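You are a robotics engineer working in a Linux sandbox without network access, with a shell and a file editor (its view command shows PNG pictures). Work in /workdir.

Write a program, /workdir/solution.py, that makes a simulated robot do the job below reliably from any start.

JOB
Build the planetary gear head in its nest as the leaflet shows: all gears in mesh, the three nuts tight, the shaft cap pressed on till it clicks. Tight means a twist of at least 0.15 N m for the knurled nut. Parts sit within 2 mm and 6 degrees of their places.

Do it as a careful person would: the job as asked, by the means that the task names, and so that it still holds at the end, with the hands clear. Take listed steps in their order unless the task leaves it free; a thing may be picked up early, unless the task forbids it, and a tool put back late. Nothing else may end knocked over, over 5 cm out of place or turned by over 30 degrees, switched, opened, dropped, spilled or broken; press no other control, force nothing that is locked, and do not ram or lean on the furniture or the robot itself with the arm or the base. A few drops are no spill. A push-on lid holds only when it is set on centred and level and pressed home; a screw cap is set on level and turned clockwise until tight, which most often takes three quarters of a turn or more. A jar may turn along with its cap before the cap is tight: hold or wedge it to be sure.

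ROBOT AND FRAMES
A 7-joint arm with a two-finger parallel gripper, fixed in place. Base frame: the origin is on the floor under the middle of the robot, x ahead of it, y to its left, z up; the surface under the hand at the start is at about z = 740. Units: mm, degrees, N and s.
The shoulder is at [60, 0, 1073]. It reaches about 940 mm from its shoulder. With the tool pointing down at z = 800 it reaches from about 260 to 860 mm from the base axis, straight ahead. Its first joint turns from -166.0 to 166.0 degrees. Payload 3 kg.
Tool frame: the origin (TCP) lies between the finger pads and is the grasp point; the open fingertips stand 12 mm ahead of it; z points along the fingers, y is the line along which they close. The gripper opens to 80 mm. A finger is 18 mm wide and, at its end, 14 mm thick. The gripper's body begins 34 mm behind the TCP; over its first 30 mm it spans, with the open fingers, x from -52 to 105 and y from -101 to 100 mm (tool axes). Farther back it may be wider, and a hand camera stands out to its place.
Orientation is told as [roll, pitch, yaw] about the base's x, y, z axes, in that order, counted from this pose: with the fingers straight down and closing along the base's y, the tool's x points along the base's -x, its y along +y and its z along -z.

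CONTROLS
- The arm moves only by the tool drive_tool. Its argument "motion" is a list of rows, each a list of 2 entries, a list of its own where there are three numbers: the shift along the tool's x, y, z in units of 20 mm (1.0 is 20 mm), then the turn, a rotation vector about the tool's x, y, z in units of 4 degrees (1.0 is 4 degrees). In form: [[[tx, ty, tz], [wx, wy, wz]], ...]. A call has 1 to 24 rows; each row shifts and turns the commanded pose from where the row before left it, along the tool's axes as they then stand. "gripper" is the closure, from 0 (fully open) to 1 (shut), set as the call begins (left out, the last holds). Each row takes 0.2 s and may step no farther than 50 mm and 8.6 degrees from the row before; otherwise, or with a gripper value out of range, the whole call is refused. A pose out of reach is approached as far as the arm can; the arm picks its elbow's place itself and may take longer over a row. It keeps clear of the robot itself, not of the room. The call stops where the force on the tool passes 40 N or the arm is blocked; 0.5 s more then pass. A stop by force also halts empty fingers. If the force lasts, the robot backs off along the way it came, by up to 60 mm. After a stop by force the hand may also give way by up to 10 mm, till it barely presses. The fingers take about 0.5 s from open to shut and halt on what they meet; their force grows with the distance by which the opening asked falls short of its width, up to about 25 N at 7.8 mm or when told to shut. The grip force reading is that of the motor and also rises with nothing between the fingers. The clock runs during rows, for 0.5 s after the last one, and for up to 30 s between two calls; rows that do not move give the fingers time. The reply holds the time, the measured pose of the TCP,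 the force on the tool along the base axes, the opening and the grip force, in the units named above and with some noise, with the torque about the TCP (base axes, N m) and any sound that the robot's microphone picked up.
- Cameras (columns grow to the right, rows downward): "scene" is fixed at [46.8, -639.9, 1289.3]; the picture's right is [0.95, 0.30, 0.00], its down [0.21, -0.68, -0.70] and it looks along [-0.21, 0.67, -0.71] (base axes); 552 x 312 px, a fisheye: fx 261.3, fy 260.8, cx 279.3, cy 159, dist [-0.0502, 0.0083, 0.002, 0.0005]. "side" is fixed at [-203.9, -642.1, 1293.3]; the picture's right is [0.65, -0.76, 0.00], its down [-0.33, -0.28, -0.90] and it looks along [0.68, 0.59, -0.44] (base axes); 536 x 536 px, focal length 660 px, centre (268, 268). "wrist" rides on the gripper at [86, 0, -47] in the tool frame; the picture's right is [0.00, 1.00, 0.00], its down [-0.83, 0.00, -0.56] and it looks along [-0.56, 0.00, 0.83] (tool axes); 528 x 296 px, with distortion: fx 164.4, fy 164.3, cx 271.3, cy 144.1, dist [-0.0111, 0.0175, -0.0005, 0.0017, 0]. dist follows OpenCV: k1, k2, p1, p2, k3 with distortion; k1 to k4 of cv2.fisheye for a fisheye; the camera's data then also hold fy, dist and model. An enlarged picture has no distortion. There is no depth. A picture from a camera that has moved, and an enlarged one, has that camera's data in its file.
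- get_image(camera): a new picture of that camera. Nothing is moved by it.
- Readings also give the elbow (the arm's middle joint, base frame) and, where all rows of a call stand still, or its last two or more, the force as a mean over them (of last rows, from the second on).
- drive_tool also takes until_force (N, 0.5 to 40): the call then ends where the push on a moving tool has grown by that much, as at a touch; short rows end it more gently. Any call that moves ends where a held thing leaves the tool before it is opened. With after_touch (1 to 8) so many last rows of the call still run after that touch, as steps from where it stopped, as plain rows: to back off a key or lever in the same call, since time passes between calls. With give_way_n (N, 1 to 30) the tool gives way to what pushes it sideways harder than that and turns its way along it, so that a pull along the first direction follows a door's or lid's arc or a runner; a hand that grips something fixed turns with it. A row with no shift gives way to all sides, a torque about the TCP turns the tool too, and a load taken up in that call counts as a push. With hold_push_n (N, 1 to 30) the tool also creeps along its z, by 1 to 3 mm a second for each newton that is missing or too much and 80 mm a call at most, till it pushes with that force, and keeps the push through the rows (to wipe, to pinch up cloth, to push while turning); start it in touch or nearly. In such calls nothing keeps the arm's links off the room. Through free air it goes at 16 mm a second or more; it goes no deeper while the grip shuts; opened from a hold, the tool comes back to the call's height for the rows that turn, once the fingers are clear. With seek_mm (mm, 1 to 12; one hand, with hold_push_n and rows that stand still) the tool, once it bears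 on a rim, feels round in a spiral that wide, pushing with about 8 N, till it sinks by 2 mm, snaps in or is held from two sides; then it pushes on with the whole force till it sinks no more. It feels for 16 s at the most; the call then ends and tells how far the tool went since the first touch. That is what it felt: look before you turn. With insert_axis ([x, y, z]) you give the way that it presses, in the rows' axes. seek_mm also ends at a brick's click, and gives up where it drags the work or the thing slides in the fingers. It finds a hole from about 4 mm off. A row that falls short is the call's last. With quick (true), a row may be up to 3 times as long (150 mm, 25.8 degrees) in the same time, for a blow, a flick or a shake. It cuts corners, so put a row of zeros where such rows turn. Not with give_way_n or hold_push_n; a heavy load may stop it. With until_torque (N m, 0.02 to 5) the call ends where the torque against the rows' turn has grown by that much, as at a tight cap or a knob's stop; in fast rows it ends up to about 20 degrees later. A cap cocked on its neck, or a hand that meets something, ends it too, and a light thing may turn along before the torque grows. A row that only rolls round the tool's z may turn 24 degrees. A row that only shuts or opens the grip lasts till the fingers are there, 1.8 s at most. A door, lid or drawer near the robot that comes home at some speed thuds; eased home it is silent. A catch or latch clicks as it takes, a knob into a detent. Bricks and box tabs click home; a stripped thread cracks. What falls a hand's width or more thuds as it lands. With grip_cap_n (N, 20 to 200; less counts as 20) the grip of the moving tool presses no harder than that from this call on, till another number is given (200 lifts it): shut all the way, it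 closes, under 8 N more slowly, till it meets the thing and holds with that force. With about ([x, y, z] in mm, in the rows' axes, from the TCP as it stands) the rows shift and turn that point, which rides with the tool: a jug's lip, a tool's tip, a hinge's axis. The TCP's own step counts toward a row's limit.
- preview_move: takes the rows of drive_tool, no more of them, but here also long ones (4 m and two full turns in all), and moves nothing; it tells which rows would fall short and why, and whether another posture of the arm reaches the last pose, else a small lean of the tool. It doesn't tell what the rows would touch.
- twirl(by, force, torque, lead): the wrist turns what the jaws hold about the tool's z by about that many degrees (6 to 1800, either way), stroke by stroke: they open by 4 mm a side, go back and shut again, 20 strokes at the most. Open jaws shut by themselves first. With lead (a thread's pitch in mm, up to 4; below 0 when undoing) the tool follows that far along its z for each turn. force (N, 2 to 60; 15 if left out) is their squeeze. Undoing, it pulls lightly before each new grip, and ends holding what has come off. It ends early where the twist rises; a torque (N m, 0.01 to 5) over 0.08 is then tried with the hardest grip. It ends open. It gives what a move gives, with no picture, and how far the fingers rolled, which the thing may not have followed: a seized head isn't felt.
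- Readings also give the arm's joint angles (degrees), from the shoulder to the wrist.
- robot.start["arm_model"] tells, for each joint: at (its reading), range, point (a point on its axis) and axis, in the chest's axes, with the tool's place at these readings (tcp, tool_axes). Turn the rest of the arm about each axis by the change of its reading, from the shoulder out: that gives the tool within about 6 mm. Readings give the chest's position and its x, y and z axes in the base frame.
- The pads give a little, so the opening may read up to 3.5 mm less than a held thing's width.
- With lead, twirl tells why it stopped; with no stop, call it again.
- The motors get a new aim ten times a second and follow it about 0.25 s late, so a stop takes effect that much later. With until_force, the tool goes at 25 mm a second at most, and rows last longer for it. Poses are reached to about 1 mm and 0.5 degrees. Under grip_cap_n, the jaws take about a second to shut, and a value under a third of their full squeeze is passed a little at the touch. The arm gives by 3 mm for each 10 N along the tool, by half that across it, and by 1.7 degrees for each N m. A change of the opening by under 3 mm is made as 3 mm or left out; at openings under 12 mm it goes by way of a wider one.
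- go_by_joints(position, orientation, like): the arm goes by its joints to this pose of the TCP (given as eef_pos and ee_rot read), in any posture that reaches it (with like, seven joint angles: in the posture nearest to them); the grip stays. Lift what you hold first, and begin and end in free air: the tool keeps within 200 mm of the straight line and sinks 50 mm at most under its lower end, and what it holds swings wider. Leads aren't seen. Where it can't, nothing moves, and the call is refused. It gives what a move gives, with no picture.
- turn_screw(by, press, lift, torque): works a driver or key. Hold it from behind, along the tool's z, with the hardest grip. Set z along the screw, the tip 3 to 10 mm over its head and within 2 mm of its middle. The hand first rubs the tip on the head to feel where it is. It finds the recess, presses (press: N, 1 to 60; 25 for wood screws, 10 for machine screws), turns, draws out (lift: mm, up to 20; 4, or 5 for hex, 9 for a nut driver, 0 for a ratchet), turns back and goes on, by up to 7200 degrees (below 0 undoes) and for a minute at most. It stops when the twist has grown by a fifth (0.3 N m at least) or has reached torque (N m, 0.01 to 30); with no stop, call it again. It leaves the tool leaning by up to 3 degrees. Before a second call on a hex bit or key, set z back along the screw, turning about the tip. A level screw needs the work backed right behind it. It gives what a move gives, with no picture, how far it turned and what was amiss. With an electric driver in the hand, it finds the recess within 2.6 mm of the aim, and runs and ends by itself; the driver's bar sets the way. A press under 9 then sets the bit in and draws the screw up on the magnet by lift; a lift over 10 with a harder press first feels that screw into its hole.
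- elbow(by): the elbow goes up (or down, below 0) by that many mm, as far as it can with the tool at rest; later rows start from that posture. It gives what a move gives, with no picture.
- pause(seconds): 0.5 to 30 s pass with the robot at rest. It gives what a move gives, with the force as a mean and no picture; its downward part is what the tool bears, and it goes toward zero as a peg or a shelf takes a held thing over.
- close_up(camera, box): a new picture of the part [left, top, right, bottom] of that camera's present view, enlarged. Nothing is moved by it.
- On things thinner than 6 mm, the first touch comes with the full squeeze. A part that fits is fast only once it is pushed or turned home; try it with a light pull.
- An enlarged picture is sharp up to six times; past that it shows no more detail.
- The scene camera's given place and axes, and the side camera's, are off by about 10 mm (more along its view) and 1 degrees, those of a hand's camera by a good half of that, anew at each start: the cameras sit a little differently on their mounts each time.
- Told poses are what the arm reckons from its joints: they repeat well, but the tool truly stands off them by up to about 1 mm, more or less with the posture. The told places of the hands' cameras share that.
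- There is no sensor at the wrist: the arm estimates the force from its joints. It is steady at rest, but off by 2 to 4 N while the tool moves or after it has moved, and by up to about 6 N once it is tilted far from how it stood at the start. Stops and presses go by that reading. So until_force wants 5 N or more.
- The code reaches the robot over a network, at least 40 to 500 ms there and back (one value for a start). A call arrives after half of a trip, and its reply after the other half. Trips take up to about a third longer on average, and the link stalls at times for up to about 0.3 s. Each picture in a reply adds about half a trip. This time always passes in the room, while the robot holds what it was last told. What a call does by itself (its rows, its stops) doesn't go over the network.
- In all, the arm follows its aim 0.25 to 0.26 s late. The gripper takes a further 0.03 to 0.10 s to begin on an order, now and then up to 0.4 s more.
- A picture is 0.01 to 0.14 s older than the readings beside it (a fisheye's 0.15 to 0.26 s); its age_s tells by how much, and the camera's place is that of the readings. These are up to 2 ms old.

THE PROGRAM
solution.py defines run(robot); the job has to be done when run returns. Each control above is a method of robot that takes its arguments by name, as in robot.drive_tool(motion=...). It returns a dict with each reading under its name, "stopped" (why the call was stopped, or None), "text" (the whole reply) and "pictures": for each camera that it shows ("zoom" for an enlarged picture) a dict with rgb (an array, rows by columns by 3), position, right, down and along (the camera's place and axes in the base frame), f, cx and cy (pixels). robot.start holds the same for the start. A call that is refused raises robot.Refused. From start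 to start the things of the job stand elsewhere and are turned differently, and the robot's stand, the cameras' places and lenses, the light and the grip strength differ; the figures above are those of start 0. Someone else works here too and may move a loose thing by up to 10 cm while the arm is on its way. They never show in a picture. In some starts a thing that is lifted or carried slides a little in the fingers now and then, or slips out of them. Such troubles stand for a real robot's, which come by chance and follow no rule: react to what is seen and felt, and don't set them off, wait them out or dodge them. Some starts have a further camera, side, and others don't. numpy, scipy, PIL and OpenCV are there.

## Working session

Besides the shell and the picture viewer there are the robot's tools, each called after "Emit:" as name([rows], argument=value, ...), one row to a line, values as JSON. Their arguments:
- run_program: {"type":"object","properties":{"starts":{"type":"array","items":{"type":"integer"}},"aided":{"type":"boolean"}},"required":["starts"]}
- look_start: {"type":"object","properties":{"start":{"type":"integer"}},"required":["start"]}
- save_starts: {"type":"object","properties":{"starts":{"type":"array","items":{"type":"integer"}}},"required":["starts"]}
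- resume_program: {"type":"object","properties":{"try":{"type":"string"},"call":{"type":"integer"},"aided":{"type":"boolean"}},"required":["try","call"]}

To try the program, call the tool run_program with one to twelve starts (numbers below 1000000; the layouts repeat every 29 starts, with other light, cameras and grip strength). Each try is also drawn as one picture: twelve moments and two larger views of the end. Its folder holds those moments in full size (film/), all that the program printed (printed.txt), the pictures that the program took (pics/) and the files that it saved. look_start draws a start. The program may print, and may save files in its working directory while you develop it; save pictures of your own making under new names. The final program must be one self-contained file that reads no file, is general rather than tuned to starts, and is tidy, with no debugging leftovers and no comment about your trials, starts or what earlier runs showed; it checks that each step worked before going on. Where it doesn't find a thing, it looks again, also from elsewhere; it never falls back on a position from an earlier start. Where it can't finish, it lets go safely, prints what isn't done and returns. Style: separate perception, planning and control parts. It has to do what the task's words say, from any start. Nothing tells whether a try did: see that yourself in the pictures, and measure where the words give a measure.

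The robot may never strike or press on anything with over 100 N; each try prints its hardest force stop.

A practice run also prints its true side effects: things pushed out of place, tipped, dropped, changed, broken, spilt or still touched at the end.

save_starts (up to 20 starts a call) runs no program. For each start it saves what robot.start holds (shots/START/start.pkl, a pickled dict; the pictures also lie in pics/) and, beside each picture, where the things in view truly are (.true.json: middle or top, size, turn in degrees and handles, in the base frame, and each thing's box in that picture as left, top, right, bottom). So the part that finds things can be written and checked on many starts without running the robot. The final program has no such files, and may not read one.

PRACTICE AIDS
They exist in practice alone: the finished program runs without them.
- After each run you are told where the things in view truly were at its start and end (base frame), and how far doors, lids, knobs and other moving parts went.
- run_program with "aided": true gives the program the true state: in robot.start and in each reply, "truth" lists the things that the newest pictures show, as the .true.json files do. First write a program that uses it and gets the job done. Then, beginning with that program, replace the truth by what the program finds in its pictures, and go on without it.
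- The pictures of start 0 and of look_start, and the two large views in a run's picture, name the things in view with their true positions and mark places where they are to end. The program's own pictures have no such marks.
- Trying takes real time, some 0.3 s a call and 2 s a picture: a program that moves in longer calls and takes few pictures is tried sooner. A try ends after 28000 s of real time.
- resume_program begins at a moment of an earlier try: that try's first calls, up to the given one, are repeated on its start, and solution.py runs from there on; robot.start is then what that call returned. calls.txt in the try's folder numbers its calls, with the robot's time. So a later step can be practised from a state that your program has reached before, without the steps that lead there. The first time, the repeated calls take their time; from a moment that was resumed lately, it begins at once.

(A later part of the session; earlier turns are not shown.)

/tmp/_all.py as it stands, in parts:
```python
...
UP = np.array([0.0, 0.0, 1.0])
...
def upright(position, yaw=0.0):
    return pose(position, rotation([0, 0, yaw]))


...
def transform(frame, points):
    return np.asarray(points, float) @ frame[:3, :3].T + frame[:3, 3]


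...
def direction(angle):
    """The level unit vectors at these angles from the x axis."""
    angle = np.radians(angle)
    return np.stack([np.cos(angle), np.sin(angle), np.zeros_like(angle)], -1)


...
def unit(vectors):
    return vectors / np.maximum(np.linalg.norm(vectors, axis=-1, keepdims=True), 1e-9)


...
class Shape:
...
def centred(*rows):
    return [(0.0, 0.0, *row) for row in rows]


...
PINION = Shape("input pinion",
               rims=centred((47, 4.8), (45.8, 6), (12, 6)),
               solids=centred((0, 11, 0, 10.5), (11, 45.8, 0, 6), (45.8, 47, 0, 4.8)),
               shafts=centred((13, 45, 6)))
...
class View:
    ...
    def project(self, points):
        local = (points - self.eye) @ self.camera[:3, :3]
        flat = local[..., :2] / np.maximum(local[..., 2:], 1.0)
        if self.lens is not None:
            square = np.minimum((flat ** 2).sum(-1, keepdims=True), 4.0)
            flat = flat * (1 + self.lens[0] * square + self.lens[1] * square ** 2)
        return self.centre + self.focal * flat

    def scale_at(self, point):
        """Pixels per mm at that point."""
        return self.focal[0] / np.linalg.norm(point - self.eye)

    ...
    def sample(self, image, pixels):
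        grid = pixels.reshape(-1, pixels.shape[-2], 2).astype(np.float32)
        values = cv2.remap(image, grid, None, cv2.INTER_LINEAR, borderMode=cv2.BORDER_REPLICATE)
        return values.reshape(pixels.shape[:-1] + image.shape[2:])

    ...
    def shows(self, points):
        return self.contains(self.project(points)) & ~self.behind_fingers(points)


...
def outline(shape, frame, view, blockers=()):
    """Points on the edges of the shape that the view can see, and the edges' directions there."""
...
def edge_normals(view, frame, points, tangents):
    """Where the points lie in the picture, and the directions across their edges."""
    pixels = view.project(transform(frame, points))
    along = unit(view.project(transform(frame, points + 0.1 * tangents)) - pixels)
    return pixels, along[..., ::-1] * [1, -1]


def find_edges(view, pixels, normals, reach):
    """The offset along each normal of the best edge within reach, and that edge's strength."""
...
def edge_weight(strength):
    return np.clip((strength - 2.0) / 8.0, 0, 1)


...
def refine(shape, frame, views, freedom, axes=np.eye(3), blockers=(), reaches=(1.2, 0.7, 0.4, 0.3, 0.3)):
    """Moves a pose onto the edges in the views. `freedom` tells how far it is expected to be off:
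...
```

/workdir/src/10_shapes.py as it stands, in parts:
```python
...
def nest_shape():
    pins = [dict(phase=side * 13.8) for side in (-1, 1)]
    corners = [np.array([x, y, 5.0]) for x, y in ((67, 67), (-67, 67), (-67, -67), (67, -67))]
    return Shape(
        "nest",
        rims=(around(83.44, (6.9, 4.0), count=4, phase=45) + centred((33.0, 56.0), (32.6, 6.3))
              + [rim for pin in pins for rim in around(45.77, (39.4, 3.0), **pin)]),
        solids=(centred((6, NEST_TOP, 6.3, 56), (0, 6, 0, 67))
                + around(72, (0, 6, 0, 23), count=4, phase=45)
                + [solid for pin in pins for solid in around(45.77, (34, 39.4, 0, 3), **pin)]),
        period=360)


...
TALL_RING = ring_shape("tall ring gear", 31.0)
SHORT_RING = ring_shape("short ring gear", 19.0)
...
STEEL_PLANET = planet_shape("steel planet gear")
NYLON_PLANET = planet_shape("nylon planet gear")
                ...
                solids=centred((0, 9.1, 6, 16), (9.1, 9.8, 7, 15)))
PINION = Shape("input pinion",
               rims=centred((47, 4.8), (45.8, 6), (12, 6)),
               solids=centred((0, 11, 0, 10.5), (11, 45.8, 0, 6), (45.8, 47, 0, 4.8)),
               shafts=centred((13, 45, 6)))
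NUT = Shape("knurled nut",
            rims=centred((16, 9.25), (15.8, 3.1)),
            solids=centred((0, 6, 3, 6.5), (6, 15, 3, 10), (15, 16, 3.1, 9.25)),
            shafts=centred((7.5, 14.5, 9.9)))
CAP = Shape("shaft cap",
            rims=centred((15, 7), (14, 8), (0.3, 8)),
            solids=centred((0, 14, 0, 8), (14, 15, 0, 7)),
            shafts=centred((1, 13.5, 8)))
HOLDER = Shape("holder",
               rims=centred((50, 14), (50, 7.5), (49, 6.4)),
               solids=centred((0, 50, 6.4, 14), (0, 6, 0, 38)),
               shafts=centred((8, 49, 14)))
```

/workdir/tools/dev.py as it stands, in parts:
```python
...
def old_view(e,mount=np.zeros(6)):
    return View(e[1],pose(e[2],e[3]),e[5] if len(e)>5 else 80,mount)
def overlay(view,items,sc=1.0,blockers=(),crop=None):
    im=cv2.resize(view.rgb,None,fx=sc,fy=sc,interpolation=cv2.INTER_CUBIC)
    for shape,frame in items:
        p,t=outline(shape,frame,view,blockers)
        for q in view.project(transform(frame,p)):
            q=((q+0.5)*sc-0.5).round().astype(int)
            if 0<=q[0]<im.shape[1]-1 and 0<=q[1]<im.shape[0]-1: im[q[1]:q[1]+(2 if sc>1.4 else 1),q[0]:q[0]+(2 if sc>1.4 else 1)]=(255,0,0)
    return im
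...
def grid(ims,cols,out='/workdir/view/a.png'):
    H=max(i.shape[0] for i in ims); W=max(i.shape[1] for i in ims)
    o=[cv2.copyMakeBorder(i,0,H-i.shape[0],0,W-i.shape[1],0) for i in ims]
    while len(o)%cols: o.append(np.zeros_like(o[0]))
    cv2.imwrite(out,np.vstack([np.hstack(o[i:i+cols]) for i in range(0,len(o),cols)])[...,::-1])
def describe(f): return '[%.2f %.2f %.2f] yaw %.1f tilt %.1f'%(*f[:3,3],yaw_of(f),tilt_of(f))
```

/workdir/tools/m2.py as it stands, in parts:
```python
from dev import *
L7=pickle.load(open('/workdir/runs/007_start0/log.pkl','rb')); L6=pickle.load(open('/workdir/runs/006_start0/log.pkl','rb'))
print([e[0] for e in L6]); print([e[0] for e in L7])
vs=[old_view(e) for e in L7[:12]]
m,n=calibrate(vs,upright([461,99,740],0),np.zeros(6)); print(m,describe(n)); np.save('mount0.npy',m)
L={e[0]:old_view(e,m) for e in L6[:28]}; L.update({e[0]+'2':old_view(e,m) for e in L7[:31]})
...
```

View /workdir/view/a.png

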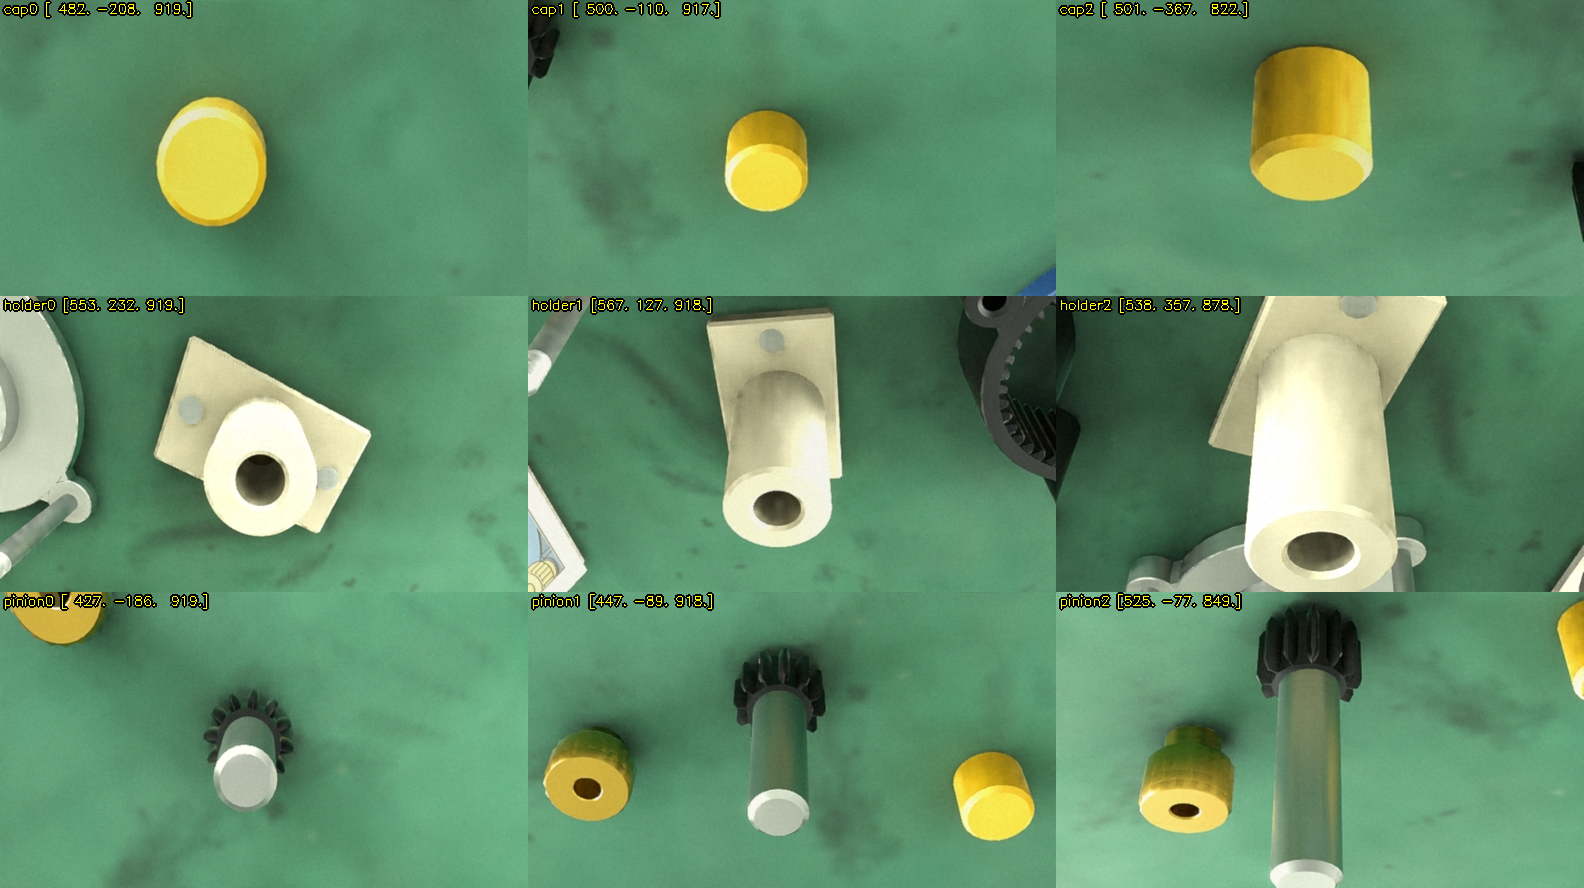

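```bash
cd /workdir/tools; cat > m3.py <<'EOF'
from dev import *
L7=pickle.load(open('/workdir/runs/007_start0/log.pkl','rb')); L6=pickle.load(open('/workdir/runs/006_start0/log.pkl','rb'))
m=np.load('mount0.npy')
L={e[0]:old_view(e,m) for e in L6[:28]}; L.update({e[0]+'2':old_view(e,m) for e in L7[:31]})
def tri(names,pix):
    A=np.zeros((3,3));b=np.zeros(3)
    for n,p in zip(names,pix):
        v=L[n]; d=unit(v.camera[:3,:3]@np.r_[(np.array(p)-v.centre)/v.focal,1]); P=np.eye(3)-np.outer(d,d); A+=P;b+=P@v.eye
    return np.linalg.solve(A,b)
def on(n,p,z):
    v=L[n]; d=v.camera[:3,:3]@np.r_[(np.array(p)-v.centre)/v.focal,1]; return v.eye+d*(z-v.eye[2])/d[2]
c=tri(['cap0','cap1','cap2'],[(211.5,168),(766-528,180),(1311-1056,174)]); print('cap top',c)
h=tri(['holder0','holder1','holder2'],[(260,478-296),(777-528,507-296),(1321-1056,551-296)]); print('holder top',h)
p=tri(['pinion0','pinion1'],[(245,781-592),(778-528,816-592)]); print('pinion top',p)
for q in ((193,337),(371,434),(154,455),(317,533)): print(on('holder0',(q[0],q[1]-296),744)-h)
def fitshape(make,x0,names,xy):
    x=np.r_[xy,x0].astype(float)
    for reach in (1,0.7,0.5,0.3,0.3):
        sh=make(*x[2:]); f=upright([*x[:2],740])
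        obs=[]
        for n in names:
            v=L[n]
            # keep the same points by index: use angles
            pts,tg=outline(sh,f,v); pix,nr=edge_normals(v,f,pts,tg); off,st=find_edges(v,pix,nr,max(1.2,reach*v.scale_at(f[:3,3])))
            # derivative by nearest point of perturbed outline
            J=[]
            for k in range(len(x)):
                y=x.copy(); y[k]+=0.02
                s2=make(*y[2:]); s2.solids=[]; f2=upright([*y[:2],740]); p2,_=outline(s2,f2,v); w2=transform(f2,p2); w=transform(f,pts)
                i=np.linalg.norm(w[:,None]-w2[None],axis=2).argmin(1); dd=((v.project(w2[i])-pix)*nr).sum(1)/0.02
                J.append(np.clip(dd,-20,20))
            obs.append((np.array(J).T,off,edge_weight(st)))
        J,off,w=[np.concatenate(o) for o in zip(*obs)]
        d=least_squares(lambda d:np.r_[(J@d-off)*w,d*0.3],np.zeros(len(x)),loss='cauchy',f_scale=0.5).x; x+=d
    print(names[0],x); sh=make(*x[2:]); f=upright([*x[:2],740])
    return [overlay(L[n],[(sh,f)]) for n in names]
ims=[]
ims+=fitshape(lambda H,r1,h2,r:Shape('c',rims=centred((H,r1),(h2,r),(0.0,r)),solids=centred((0,h2,0,r),(h2,H,0,r1)),shafts=centred((1,h2-1,r))),[c[2]-740,7.5,c[2]-741,8.6],['cap0','cap1','cap2'],c[:2])
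ims+=fitshape(lambda H,r,r1,h2,r2:Shape('c',rims=centred((H,r),(H,r1),(h2,r2)),solids=centred((0,h2,r2,r),(h2,H,r1,r)),shafts=centred((8,H-1,r))),[h[2]-740,14,7.3,h[2]-741,6.3],['holder0','holder1','holder2'],h[:2])
ims+=fitshape(lambda H,r1,h2,r:Shape('c',rims=centred((H,r1),(h2,r),(12,r)),solids=centred((0,11,0,9),(11,h2,0,r),(h2,H,0,r1)),shafts=centred((13,h2-1,r))),[p[2]-740,4.8,p[2]-741.2,5.9],['pinion0','pinion1','pinion2'],p[:2])
grid(ims,3)
EOF
python3 m3.py
```

```text
cap top [ 502.65 -227.45  753.58]
holder top [580.76 243.3  792.3 ]
pinion top [ 450.84 -201.71  787.  ]
[-18.8  -30.68 -48.3 ]
[-18.68  32.33 -48.3 ]
[ 18.19 -31.32 -48.3 ]
[ 18.72  32.   -48.3 ]
cap0 [ 502.55 -227.68   13.76    7.26   12.45    8.54]
holder0 [580.72 243.78  51.73  14.48   7.32  51.67   6.26]
pinion0 [ 450.7  -201.67   47.33    4.55   46.05    5.79]
```

View /workdir/view/a.png

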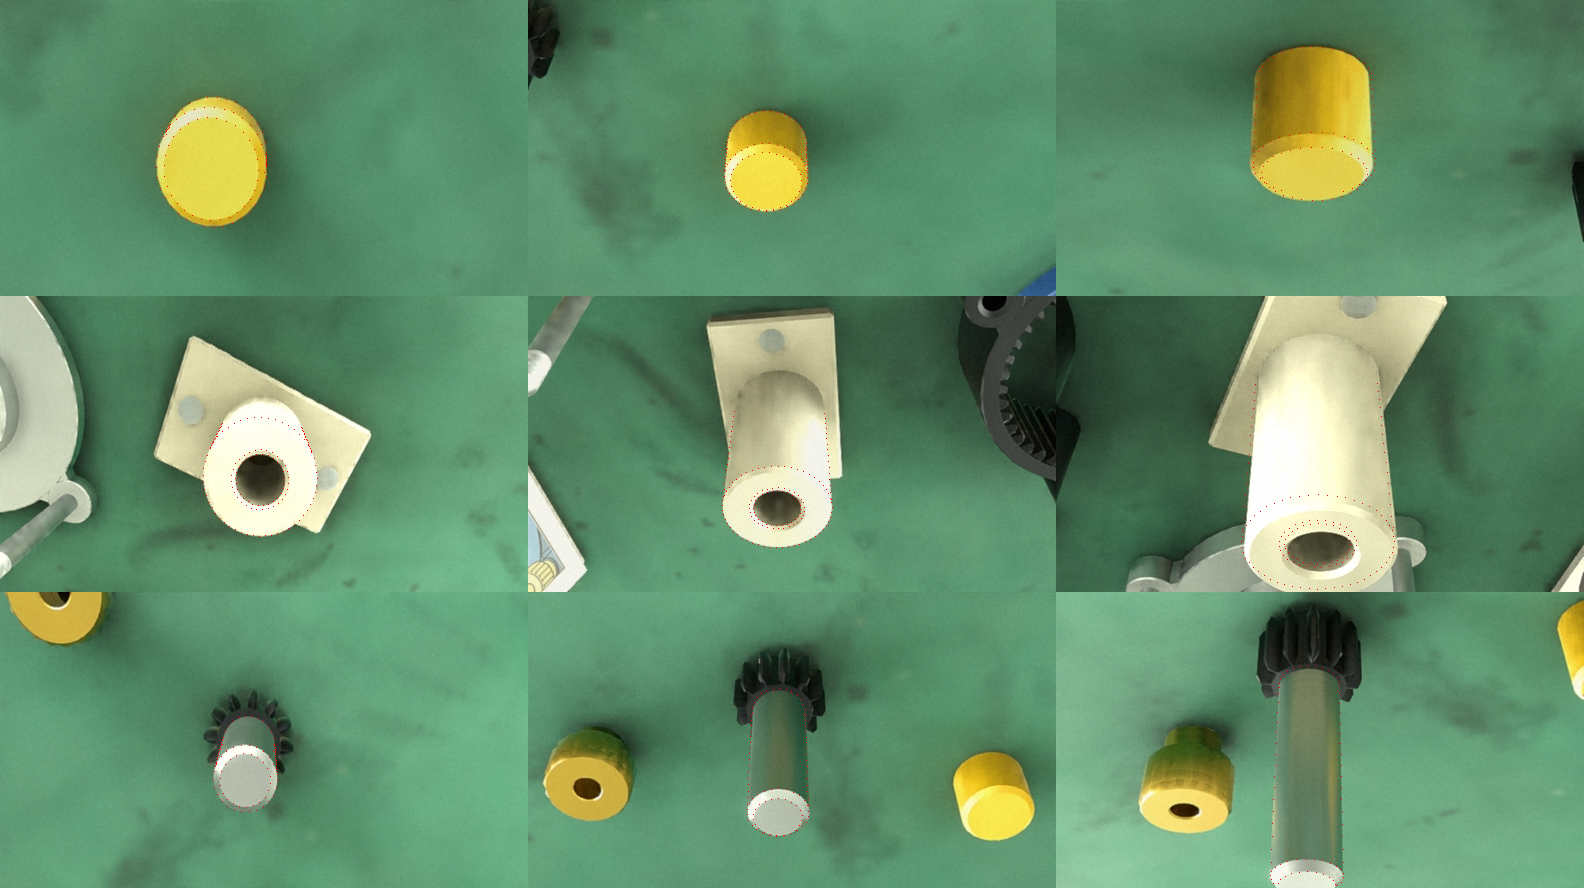

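```bash
cd /workdir; python3 - <<'EOF'
import re
s=open('src/10_shapes.py').read()
i=s.index('PINION = Shape')
s=s[:i]+'''PINION = Shape("input pinion",
               rims=centred((47.2, 4.55), (46, 5.8), (12, 5.8)),
               solids=centred((0, 11, 0, 10.5), (11, 46, 0, 5.8), (46, 47.2, 0, 4.55)),
               shafts=centred((13, 45, 5.8)))
NUT = Shape("knurled nut",
            rims=centred((16, 9.25), (15.8, 3.1)),
            solids=centred((0, 6, 3, 6.5), (6, 15, 3, 10), (15, 16, 3.1, 9.25)),
            shafts=centred((7.5, 14.5, 9.9)))
CAP = Shape("shaft cap",
            rims=centred((13.7, 7.26), (12.45, 8.54), (0, 8.54)),
            solids=centred((0, 12.45, 0, 8.54), (12.45, 13.7, 0, 7.26)),
            shafts=centred((1, 11.5, 8.54)))
HOLDER = Shape("holder",
               rims=centred((52.2, 14.5), (52.2, 7.4), (51.1, 6.3)),
               solids=centred((0, 52.2, 6.3, 14.5), (0, 6, 0, 37)),
               shafts=centred((8, 51, 14.5)))
'''
s=s.replace('''    corners = [np.array([x, y, 5.0]) for x, y in ((67, 67), (-67, 67), (-67, -67), (67, -67))]\n''','')
open('src/10_shapes.py','w').write(s)
EOF
cd tools; cat > m4.py <<'EOF'
from dev import *
L7=pickle.load(open('/workdir/runs/007_start0/log.pkl','rb')); L6=pickle.load(open('/workdir/runs/006_start0/log.pkl','rb'))
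m=np.load('mount0.npy')
L={e[0]:old_view(e,m) for e in L6[:28]}; L.update({e[0]+'2':old_view(e,m) for e in L7[:31]})
def rect(v,f,z,half,n=420):
    g=np.linspace(-half,half,n); X,Y=np.meshgrid(g,-g); P=transform(f,np.stack([X,Y,np.full_like(X,z)],-1))
    im=v.sample(v.rgb,v.project(P)); im=(255*(im/255.)**0.6).astype(np.uint8); return im
ims=[]
for nm,sh,p,yaw,z,half in (('tall',TALL_RING,[486.2,225],85,31,54),('short',SHORT_RING,[577,-68.3],8,19,54),('steel',STEEL_PLANET,[383.6,331.7],0,12,16),('nylon',NYLON_PLANET,[302,-256.9],0,12,16)):
    V=[L[nm+k] for k in '012' if nm+k in L]
    f=refine(sh,upright([*p,740],yaw),V,[2,2,1,0,0,2 if sh.period==120 else 0]); print(nm,describe(f))
    for v in V[:2]:
        im=rect(v,f,z,half); 
        if half>20:
            for k in range(42):
                q=(210+direction(k*360/42)[:2]*[1,-1]*35*210/half-0.5).round().astype(int); cv2.circle(im,tuple(int(x) for x in q),1,(255,0,0),-1)
        ims.append(im)
grid(ims,4)
EOF
python3 m4.py
```

```text
tall [486.24 225.05 739.71] yaw 85.3 tilt 0.0
short [577.00 -68.26 739.87] yaw 7.8 tilt 0.0
steel [383.58 331.73 740.01] yaw -0.0 tilt 0.0
nylon [302.06 -256.89 739.88] yaw -0.0 tilt 0.0
```

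View /workdir/view/a.png

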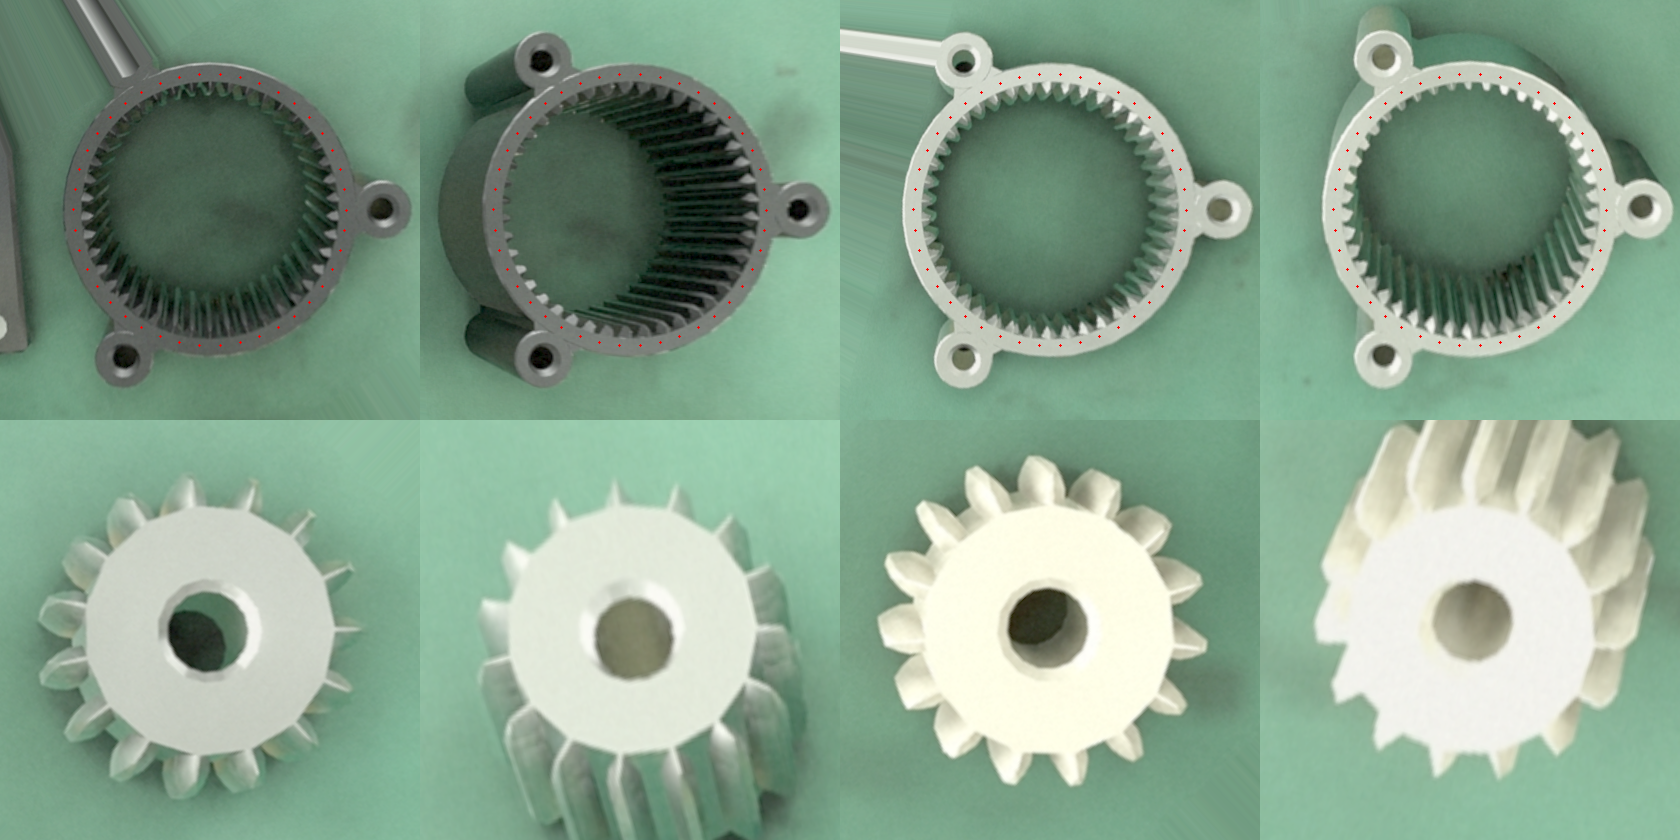

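```bash
cd /workdir/tools; cat > m5.py <<'EOF'
from dev import *
L7=pickle.load(open('/workdir/runs/007_start0/log.pkl','rb')); L6=pickle.load(open('/workdir/runs/006_start0/log.pkl','rb'))
m=np.load('mount0.npy')
L={e[0]:old_view(e,m) for e in L6[:28]}; L.update({e[0]+'2':old_view(e,m) for e in L7[:31]})
def phase(v,f,r,z,n):
    a=np.arange(720)/2; P=transform(f,r*direction(a)+z*UP); g=v.sample(v.tone,v.project(P)[None])[0][:,[0,2]].sum(1); ok=v.shows(P)
    g=g-ndimage.uniform_filter1d(g,int(720/n),mode='wrap'); c=(g*np.exp(1j*np.radians(a*n)))[ok].mean()
    return '%.2f(%.1f)'%(np.degrees(np.angle(c))/n,abs(c))
for nm,sh,p,yaw,z,rs,n in (('tall',TALL_RING,[486.2,225],85,31,(32.8,32.3,31.8),42),('short',SHORT_RING,[577,-68.3],8,19,(32.8,32.3,31.8),42),('steel',STEEL_PLANET,[383.6,331.7],0,11.8,(9.7,10,10.4,11),15),('nylon',NYLON_PLANET,[302,-256.9],0,11.8,(9.7,10,10.4,11),15),('pinion',PINION,[450.7,-201.7],0,11.5,(7.6,8.2,9,9.6),12)):
    V=[L[nm+k] for k in '012' if nm+k in L]
    f=refine(sh,upright([*p,740],yaw),V,[2,2,1,0,0,2 if sh.period==120 else 0]); print(nm,describe(f))
    for v in V: print('   ',[phase(v,f,r,z,n) for r in rs])
EOF
python3 m5.py
```

```text
tall [486.24 225.05 739.71] yaw 85.3 tilt 0.0
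    ['-4.21(6.9)', '-4.06(10.0)', '-4.10(12.2)']
    ['4.13(9.5)', '4.27(13.1)', '-4.15(13.3)']
    ['4.20(7.9)', '4.10(6.4)', '4.07(6.1)']
short [577.00 -68.26 739.87] yaw 7.8 tilt 0.0
    ['-4.18(21.0)', '-4.15(28.9)', '-4.16(34.2)']
    ['-3.93(15.1)', '-4.21(19.0)', '4.22(19.0)']
    ['-3.73(10.6)', '-3.54(12.6)', '-3.44(12.0)']
steel [383.58 331.73 740.01] yaw -0.0 tilt 0.0
    ['0.51(19.9)', '-0.04(18.0)', '-0.11(17.3)', '-0.01(16.0)']
    ['1.22(20.1)', '0.95(22.6)', '0.78(22.2)', '0.89(18.6)']
    ['-0.71(11.0)', '-1.37(9.7)', '-2.00(8.5)', '-2.72(5.4)']
nylon [302.06 -256.89 739.88] yaw -0.0 tilt 0.0
    ['-7.15(27.8)', '-7.21(32.3)', '-7.07(35.3)', '-7.12(37.2)']
    ['-6.87(11.4)', '-7.04(14.3)', '-7.17(16.4)', '-7.05(16.2)']
pinion [450.70 -201.67 740.09] yaw 0.0 tilt 0.0
    ['10.13(7.6)', '10.41(11.0)', '10.28(12.8)', '9.69(11.7)']
    ['-4.22(7.2)', '-5.25(8.6)', '-6.44(8.2)', '-6.85(5.3)']
    ['-5.04(2.9)', '-6.66(4.3)', '-8.45(3.8)', '-5.25(2.1)']
```

```bash
cd /workdir; grep mean runs/010_start0/out.txt; tail -10 runs/010_start0/out.txt | cut -c1-400; cat runs/009_start0/out.txt | cut -c1-260 | tail -40; python3 -c "
import pickle
s=pickle.load(open('shots/0/start.pkl','rb')); print({k:v for k,v in s.items() if k not in('pictures',)})"
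```

```text
[4, 4, 4] 1 mean [-0.2   0.   -0.03] sd [0.29 0.35 0.1 ] descent [ 0.   -0.08 -2.91] [0.37 0.23 0.43]
[10, 10, 10] 1 mean [-0.15  0.07  0.01] sd [0.24 0.34 0.21] descent [ 0.25 -0.09 -3.08] [0.22 0.35 0.5 ]
[3, 3, 3] 3 mean [-0.01  0.05 -0.01] sd [0.17 0.22 0.23] descent [-0.01  0.07 -3.02] [0.25 0.15 0.5 ]
[3, 3, 3] 10 mean [ 0.01 -0.01 -0.14] sd [0.22 0.28 0.27] descent [-0.16  0.02 -3.05] [0.51 0.25 0.5 ]
[0, 0, 20] 1 mean [-0.24 -0.1   0.11] sd [0.12 0.17 0.17] descent [ 0.14  0.13 -3.  ] [0.16 0.2  0.39]
[-3, -3, 3] 2 mean [-0.02  0.05 -0.1 ] sd [0.29 0.23 0.22] descent [ 0.05 -0.13 -2.7 ] [0.21 0.1  0.44]
[2, 2, 1] 1 mean [-0.06 -0.1  -0.16] sd [0.18 0.23 0.26] descent [ 0.06  0.04 -2.74] [0.23 0.12 0.37]
850 0 0 {'stopped': None, 'text': 'every row is in reach', 'every row is in reach': '', 'pictures': {}}
858 0 0 {'stopped': None, 'text': 'every row is in reach', 'every row is in reach': '', 'pictures': {}}
866 0 0 {'stopped': None, 'text': 'would fall short: row 5 (row 5: the arm is stretched; short by 8.0 mm and 0.0 degrees; no clear posture reaches the last pose from here; it does with the tool turned by [0.0, -30.0, 0.0] degrees about the base axes)', 'would fall short': 'row 5 (row 5: the arm is stretched; short by 8.0 mm and 0.0 degrees; no clear posture reaches the last pose from here; it does
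900 -10 0 {'stopped': None, 'text': 'would fall short: row 5 (row 5: the arm is stretched; short by 11.0 mm and 0.0 degrees; no clear posture reaches the last pose from here)', 'would fall short': 'row 5 (row 5: the arm is stretched; short by 11.0 mm and 0.0 degrees; no clear posture reaches the last pose from here)', 'pictures': {}}
900 -15 180 {'stopped': None, 'text': 'every row is in reach', 'every row is in reach': '', 'pictures': {}}
930 -20 180 {'stopped': None, 'text': 'would fall short: row 6 (row 6: the arm is stretched; short by 15.0 mm and 5.0 degrees; no clear posture reaches the last pose from here)', 'would fall short': 'row 6 (row 6: the arm is stretched; short by 15.0 mm and 5.0 degrees; no clear posture reaches the last pose from here)', 'pictures': {}}
930 -25 180 {'stopped': None, 'text': 'would fall short: row 6 (row 6: the arm is stretched; short by 4.0 mm and 1.0 degrees; no clear posture reaches the last pose from here)', 'would fall short': 'row 6 (row 6: the arm is stretched; short by 4.0 mm and 1.0 degrees; no clear posture reaches the last pose from here)', 'pictures': {}}
330 0 0 {'stopped': None, 'text': 'every row is in reach', 'every row is in reach': '', 'pictures': {}}
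310 0 0 {'stopped': None, 'text': 'every row is in reach', 'every row is in reach': '', 'pictures': {}}
290 0 0 {'stopped': None, 'text': 'every row is in reach', 'every row is in reach': '', 'pictures': {}}
[522.4 -98.8 894.6] 1 1 {} -> [521.  -99.  895.1] err [-1.4 -0.2  0.5] [0.0, -0.1, -0.1] [0.2, -2.6, -0.2] [-6.0, 4.6, -6.0, 143.0, 0.9, 32.4, -12.7] 1.0 None
[522.4 -98.8 893.6] 1 1 {} -> [521.1 -99.1 894.3] err [-1.3 -0.3  0.7] [0.0, -0.1, -0.1] [-0.1, -2.6, -0.5] [-6.0, 4.7, -6.0, 143.0, 0.9, 32.3, -12.7] 0.9 None
[522.4 -98.8 892.6] 1 1 {} -> [520.9 -98.9 893. ] err [-1.5 -0.1  0.4] [0.0, -0.1, -0.1] [0.5, -2.6, -0.1] [-6.0, 4.8, -6.0, 143.0, 1.0, 32.1, -12.8] 0.9 None
[522.4 -98.8 891.6] 1 1 {} -> [521.  -98.9 892.2] err [-1.4 -0.1  0.6] [0.0, -0.1, -0.1] [0.0, -3.1, 0.1] [-6.0, 5.0, -6.0, 143.0, 1.0, 32.0, -12.8] 1.0 None
[522.4 -98.8 890.6] 1 1 {} -> [520.8 -98.8 891. ] err [-1.6 -0.   0.4] [0.0, -0.1, -0.1] [0.8, -2.1, -0.2] [-6.0, 5.1, -6.0, 143.0, 1.0, 31.8, -12.8] 1.0 None
[522.4 -98.8 889.6] 1 1 {} -> [521.9 -98.5 890.1] err [-0.5  0.3  0.5] [0.0, -0.1, -0.1] [1.5, -1.8, 0.4] [-6.0, 5.4, -6.0, 142.9, 1.1, 31.7, -12.8] 0.9 None
[522.4 -98.8 888.6] 1 1 {} -> [521.7 -98.5 889. ] err [-0.7  0.3  0.4] [0.0, -0.1, -0.1] [1.2, -0.5, 0.6] [-6.0, 5.5, -6.0, 142.9, 1.1, 31.5, -12.8] 1.0 None
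[522.4 -98.8 887.6] 1 1 {} -> [521.9 -98.6 887.9] err [-0.5  0.2  0.3] [0.0, -0.1, -0.1] [0.3, -0.7, 0.6] [-6.0, 5.7, -6.0, 142.9, 1.2, 31.4, -12.8] 0.9 None
[522.4 -98.8 886.6] 1 1 {} -> [521.9 -98.6 886.9] err [-0.5  0.2  0.3] [0.0, -0.1, -0.1] [1.0, 0.1, 1.2] [-6.0, 5.8, -6.0, 142.9, 1.2, 31.2, -12.8] 1.0 None
[522.4 -98.8 885.6] 1 1 {} -> [521.7 -98.7 886. ] err [-0.7  0.1  0.4] [0.0, -0.1, -0.1] [-0.7, -1.2, 0.5] [-6.0, 5.9, -6.0, 142.9, 1.2, 31.1, -12.9] 0.9 None
[522.4 -98.8 884.6] 1 1 {} -> [521.8 -98.5 884.9] err [-0.6  0.3  0.3] [0.0, -0.1, -0.1] [-0.2, -1.6, 1.3] [-6.0, 6.1, -5.9, 142.9, 1.2, 30.9, -12.9] 1.0 None
[522.4 -98.8 883.6] 1 1 {} -> [521.9 -98.6 883.9] err [-0.5  0.2  0.3] [0.0, -0.1, -0.1] [0.3, -1.8, 1.1] [-6.0, 6.2, -5.9, 143.0, 1.3, 30.8, -12.9] 0.9 None
[522.4 -98.8 882.6] 1 1 {} -> [522.2 -99.6 883. ] err [-0.2 -0.8  0.4] [0.0, -0.1, -0.1] [-0.6, -1.0, -0.4] [-6.0, 6.5, -6.0, 142.9, 1.3, 30.6, -13.1] 1.0 None
[522.4 -98.8 881.6] 1 1 {} -> [521.7 -98.6 882. ] err [-0.7  0.2  0.4] [0.0, -0.1, -0.1] [-0.5, -2.1, 1.0] [-6.0, 6.5, -5.9, 143.0, 1.3, 30.5, -13.0] 0.9 None
[522.4 -98.8 880.6] 1 1 {} -> [521.8 -98.7 880.8] err [-0.6  0.1  0.2] [0.0, -0.1, -0.1] [-0.9, -1.3, 1.2] [-6.0, 6.7, -5.9, 143.0, 1.4, 30.3, -13.0] 1.0 None
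[522.4 -98.8 879.6] 1 1 {} -> [522.1 -99.7 879.8] err [-0.3 -0.9  0.2] [0.0, -0.1, -0.1] [-0.5, 1.2, 0.0] [-6.1, 6.9, -5.9, 142.9, 1.4, 30.2, -13.1] 1.0 None
[522.4 -98.8 878.6] 1 1 {} -> [521.6 -98.8 878.8] err [-0.8 -0.   0.2] [0.0, -0.1, -0.1] [0.4, 0.0, 0.4] [-6.0, 7.0, -5.9, 143.0, 1.4, 30.0, -13.0] 0.9 None
[522.4 -98.8 877.6] 1 1 {} -> [522.1 -99.7 878. ] err [-0.3 -0.9  0.4] [0.0, -0.1, -0.1] [1.1, 0.0, 0.0] [-6.1, 7.2, -5.9, 142.9, 1.5, 29.9, -13.2] 1.0 None
descent until
[522.4 -98.8 875.6] 2 0 {'until_force': 10} -> [521.5 -98.9 875.9] err [-0.9 -0.1  0.3] [0.0, -0.1, 0.0] [0.8, -0.4, -0.4] [-6.0, 7.4, -5.9, 143.0, 1.5, 29.6, -13.1] 0.9 None
[522.4 -98.8 873.6] 2 0 {'until_force': 10} -> [521.9 -99.3 874.3] err [-0.5 -0.5  0.7] [0.0, -0.1, -0.1] [0.9, -0.8, -0.5] [-6.1, 7.7, -5.9, 143.0, 1.6, 29.3, -13.2] 1.0 None
[522.4 -98.8 871.6] 2 0 {'until_force': 10} -> [522.  -99.3 872.2] err [-0.4 -0.5  0.6] [0.0, -0.1, -0.1] [0.4, -1.1, 0.1] [-6.1, 8.0, -5.8, 143.0, 1.7, 29.0, -13.3] 0.9 None
[522.4 -98.8 869.6] 2 0 {'until_force': 10} -> [521.8 -99.3 869.9] err [-0.6 -0.5  0.3] [0.0, -0.1, -0.1] [0.1, -0.2, 1.0] [-6.1, 8.4, -5.8, 143.0, 1.8, 28.7, -13.3] 1.0 None
[522.4 -98.8 867.6] 2 0 {'until_force': 10} -> [521.9 -99.4 868.6] err [-0.5 -0.6  1. ] [0.0, -0.1, -0.1] [-0.6, 0.3, 0.8] [-6.1, 8.6, -5.8, 143.0, 1.8, 28.5, -13.4] 0.9 None
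[522.4 -98.8 865.6] 2 0 {'until_force': 10} -> [521.9 -99.3 866.2] err [-0.5 -0.5  0.6] [0.0, -0.1, -0.1] [-0.5, 0.1, 0.1] [-6.1, 8.9, -5.8, 142.9, 1.9, 28.1, -13.4] 1.0 None
[522.4 -98.8 863.6] 2 0 {'until_force': 10} -> [522.  -99.4 863.8] err [-0.4 -0.6  0.2] [0.0, -0.1, -0.1] [-0.7, -0.4, 1.6] [-6.1, 9.2, -5.7, 142.9, 2.0, 27.8, -13.5] 0.9 None
[522.4 -98.8 861.6] 2 0 {'until_force': 10} -> [522.1 -99.4 861.8] err [-0.3 -0.6  0.2] [0.0, -0.1, -0.1] [-0.8, -0.5, 0.7] [-6.2, 9.5, -5.7, 142.9, 2.1, 27.5, -13.6] 1.0 None
[522.4 -98.8 859.6] 2 0 {'until_force': 10} -> [521.9 -99.4 860.5] err [-0.5 -0.6  0.9] [0.0, -0.1, -0.1] [-0.9, -0.1, 0.3] [-6.2, 9.8, -5.7, 142.9, 2.1, 27.3, -13.6] 1.0 None
[522.4 -98.8 857.6] 2 0 {'until_force': 10} -> [520.9 -99.6 858.1] err [-1.5 -0.8  0.5] [0.0, -0.1, -0.1] [0.5, 0.0, 1.0] [-6.2, 10.0, -5.7, 143.1, 2.2, 26.9, -13.7] 0.9 None
give way
[522.4  -98.65 856.6 ] 2 0 {'give_way_n': 10} -> [521.5 -98.9 856.7] err [-0.9  -0.25  0.1 ] [0.0, -0.1, -0.1] [1.3, -1.7, 0.1] [-6.1, 10.2, -5.6, 143.1, 2.2, 26.7, -13.6] 1.0 None
[522.4 -98.5 855.6] 2 0 {'give_way_n': 10} -> [521.4 -98.7 855.8] err [-1.  -0.2  0.2] [0.0, -0.1, -0.1] [0.1, -2.0, 1.1] [-6.2, 10.4, -5.6, 143.1, 2.3, 26.5, -13.6] 0.9 None
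[522.4  -98.35 854.6 ] 2 0 {'give_way_n': 10} -> [521.4 -98.8 854.8] err [-1.   -0.45  0.2 ] [0.0, -0.1, -0.1] [1.1, -1.8, 0.8] [-6.2, 10.5, -5.6, 143.1, 2.3, 26.4, -13.7] 1.0 None
[522.4 -98.2 853.6] 2 0 {'give_way_n': 10} -> [521.2 -98.7 853.9] err [-1.2 -0.5  0.3] [0.0, -0.1, -0.1] [1.6, -1.7, -0.4] [-6.2, 10.7, -5.6, 143.0, 2.4, 26.3, -13.7] 0.9 None
[522.4  -98.05 852.6 ] 2 0 {'give_way_n': 10} -> [521.4 -98.6 852.9] err [-1.   -0.55  0.3 ] [0.0, -0.1, -0.1] [0.2, -0.2, -0.2] [-6.2, 10.8, -5.6, 143.0, 2.4, 26.1, -13.7] 1.0 None
[522.4 -97.9 851.6] 2 0 {'give_way_n': 10} -> [521.1 -97.6 851.8] err [-1.3  0.3  0.2] [0.0, -0.1, -0.1] [0.5, -0.7, 0.5] [-6.1, 10.9, -5.5, 143.1, 2.4, 25.9, -13.6] 0.9 None
[522.4  -97.75 850.6 ] 2 0 {'give_way_n': 10} -> [521.  -97.7 851. ] err [-1.4   0.05  0.4 ] [0.0, -0.1, -0.1] [1.0, -0.2, -0.1] [-6.1, 11.1, -5.5, 143.1, 2.4, 25.8, -13.7] 1.0 None
[522.4 -97.6 849.6] 2 0 {'give_way_n': 10} -> [521.2 -97.7 850.1] err [-1.2 -0.1  0.5] [0.0, -0.1, -0.1] [0.1, -1.0, -0.8] [-6.2, 11.2, -5.5, 143.1, 2.5, 25.6, -13.7] 0.9 None
[522.4  -97.45 848.6 ] 2 0 {'give_way_n': 10} -> [521.2 -97.8 848.8] err [-1.2  -0.35  0.2 ] [0.0, -0.1, -0.1] [-0.7, -0.9, -1.0] [-6.2, 11.4, -5.5, 143.1, 2.5, 25.5, -13.7] 1.0 None
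[522.4 -97.3 847.6] 2 0 {'give_way_n': 10} -> [522.6 -97.6 848. ] err [ 0.2 -0.3  0.4] [0.0, -0.1, -0.1] [-0.5, -2.0, -0.6] [-6.1, 11.7, -5.4, 142.9, 2.6, 25.4, -13.7] 0.9 None
{'stopped': None, 'text': 't: 0.0\neef_pos: [529.5, -5.7, 1018.7]\nee_rot: [0.0, -0.1, -0.1]\nforce: [0.0, 0.0, 0.0]\nwrist_torque: [0.0, 0.0, 0.0]\ngrip_width: 80.0\ngrip_force: 0.1\njoint angles: [-0.7, -9.6, 0.0, 137.9, 0.0, 51.7, -0.6]\nelbow: [88.9, 0.1, 1398.0]\nchest position: [0.1, -0.2, 1072.9]\nchest axes: [[1.0, 0.0, 0.0], [0.0, 1.0, 0.0], [0.0, 0.0, 1.0]]', 't': 0.0, 'eef_pos': [529.5, -5.7, 1018.7], 'ee_rot': [0.0, -0.1, -0.1], 'force': [0.0, 0.0, 0.0], 'wrist_torque': [0.0, 0.0, 0.0], 'grip_width': 80.0, 'grip_force': 0.1, 'joint angles': [-0.7, -9.6, 0.0, 137.9, 0.0, 51.7, -0.6], 'elbow': [88.9, 0.1, 1398.0], 'chest position': [0.1, -0.2, 1072.9], 'chest axes': [[1.0, 0.0, 0.0], [0.0, 1.0, 0.0], [0.0, 0.0, 1.0]], 'arm_model': {'at': [-0.7, -9.62, 0.0, 137.87, 0.02, 51.66, -0.64], 'range': [[-164.0, 164.0], [-99.0, 99.0], [-164.0, 164.0], [6.0, 174.0], [-164.0, 164.0], [-33.0, 179.0], [-209.0, 119.0]], 'point': [[60.0, 0.0, 0.0], [60.0, 0.0, 0.0], [7.2, 0.6, 311.6], [88.5, -0.3, 325.3], [441.1, -4.6, 152.4], [441.1, -4.6, 152.4], [529.3, -5.7, 45.5]], 'axis': [[0.0, 0.0, 1.0], [0.0121, 0.9999, 0.0], [-0.1671, 0.002, 0.9859], [0.0122, 0.9999, 0.0], [0.7852, -0.0095, -0.6191], [0.0123, 0.9999, 0.0002], [0.0016, 0.0002, -1.0]], 'slides': [False, False, False, False, False, False, False], 'tcp': [529.4, -5.7, -54.5], 'tool_axes': [[-1.0, 0.0011, -0.0016], [0.0011, 1.0, 0.0002], [0.0016, 0.0002, -1.0]]}}
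```

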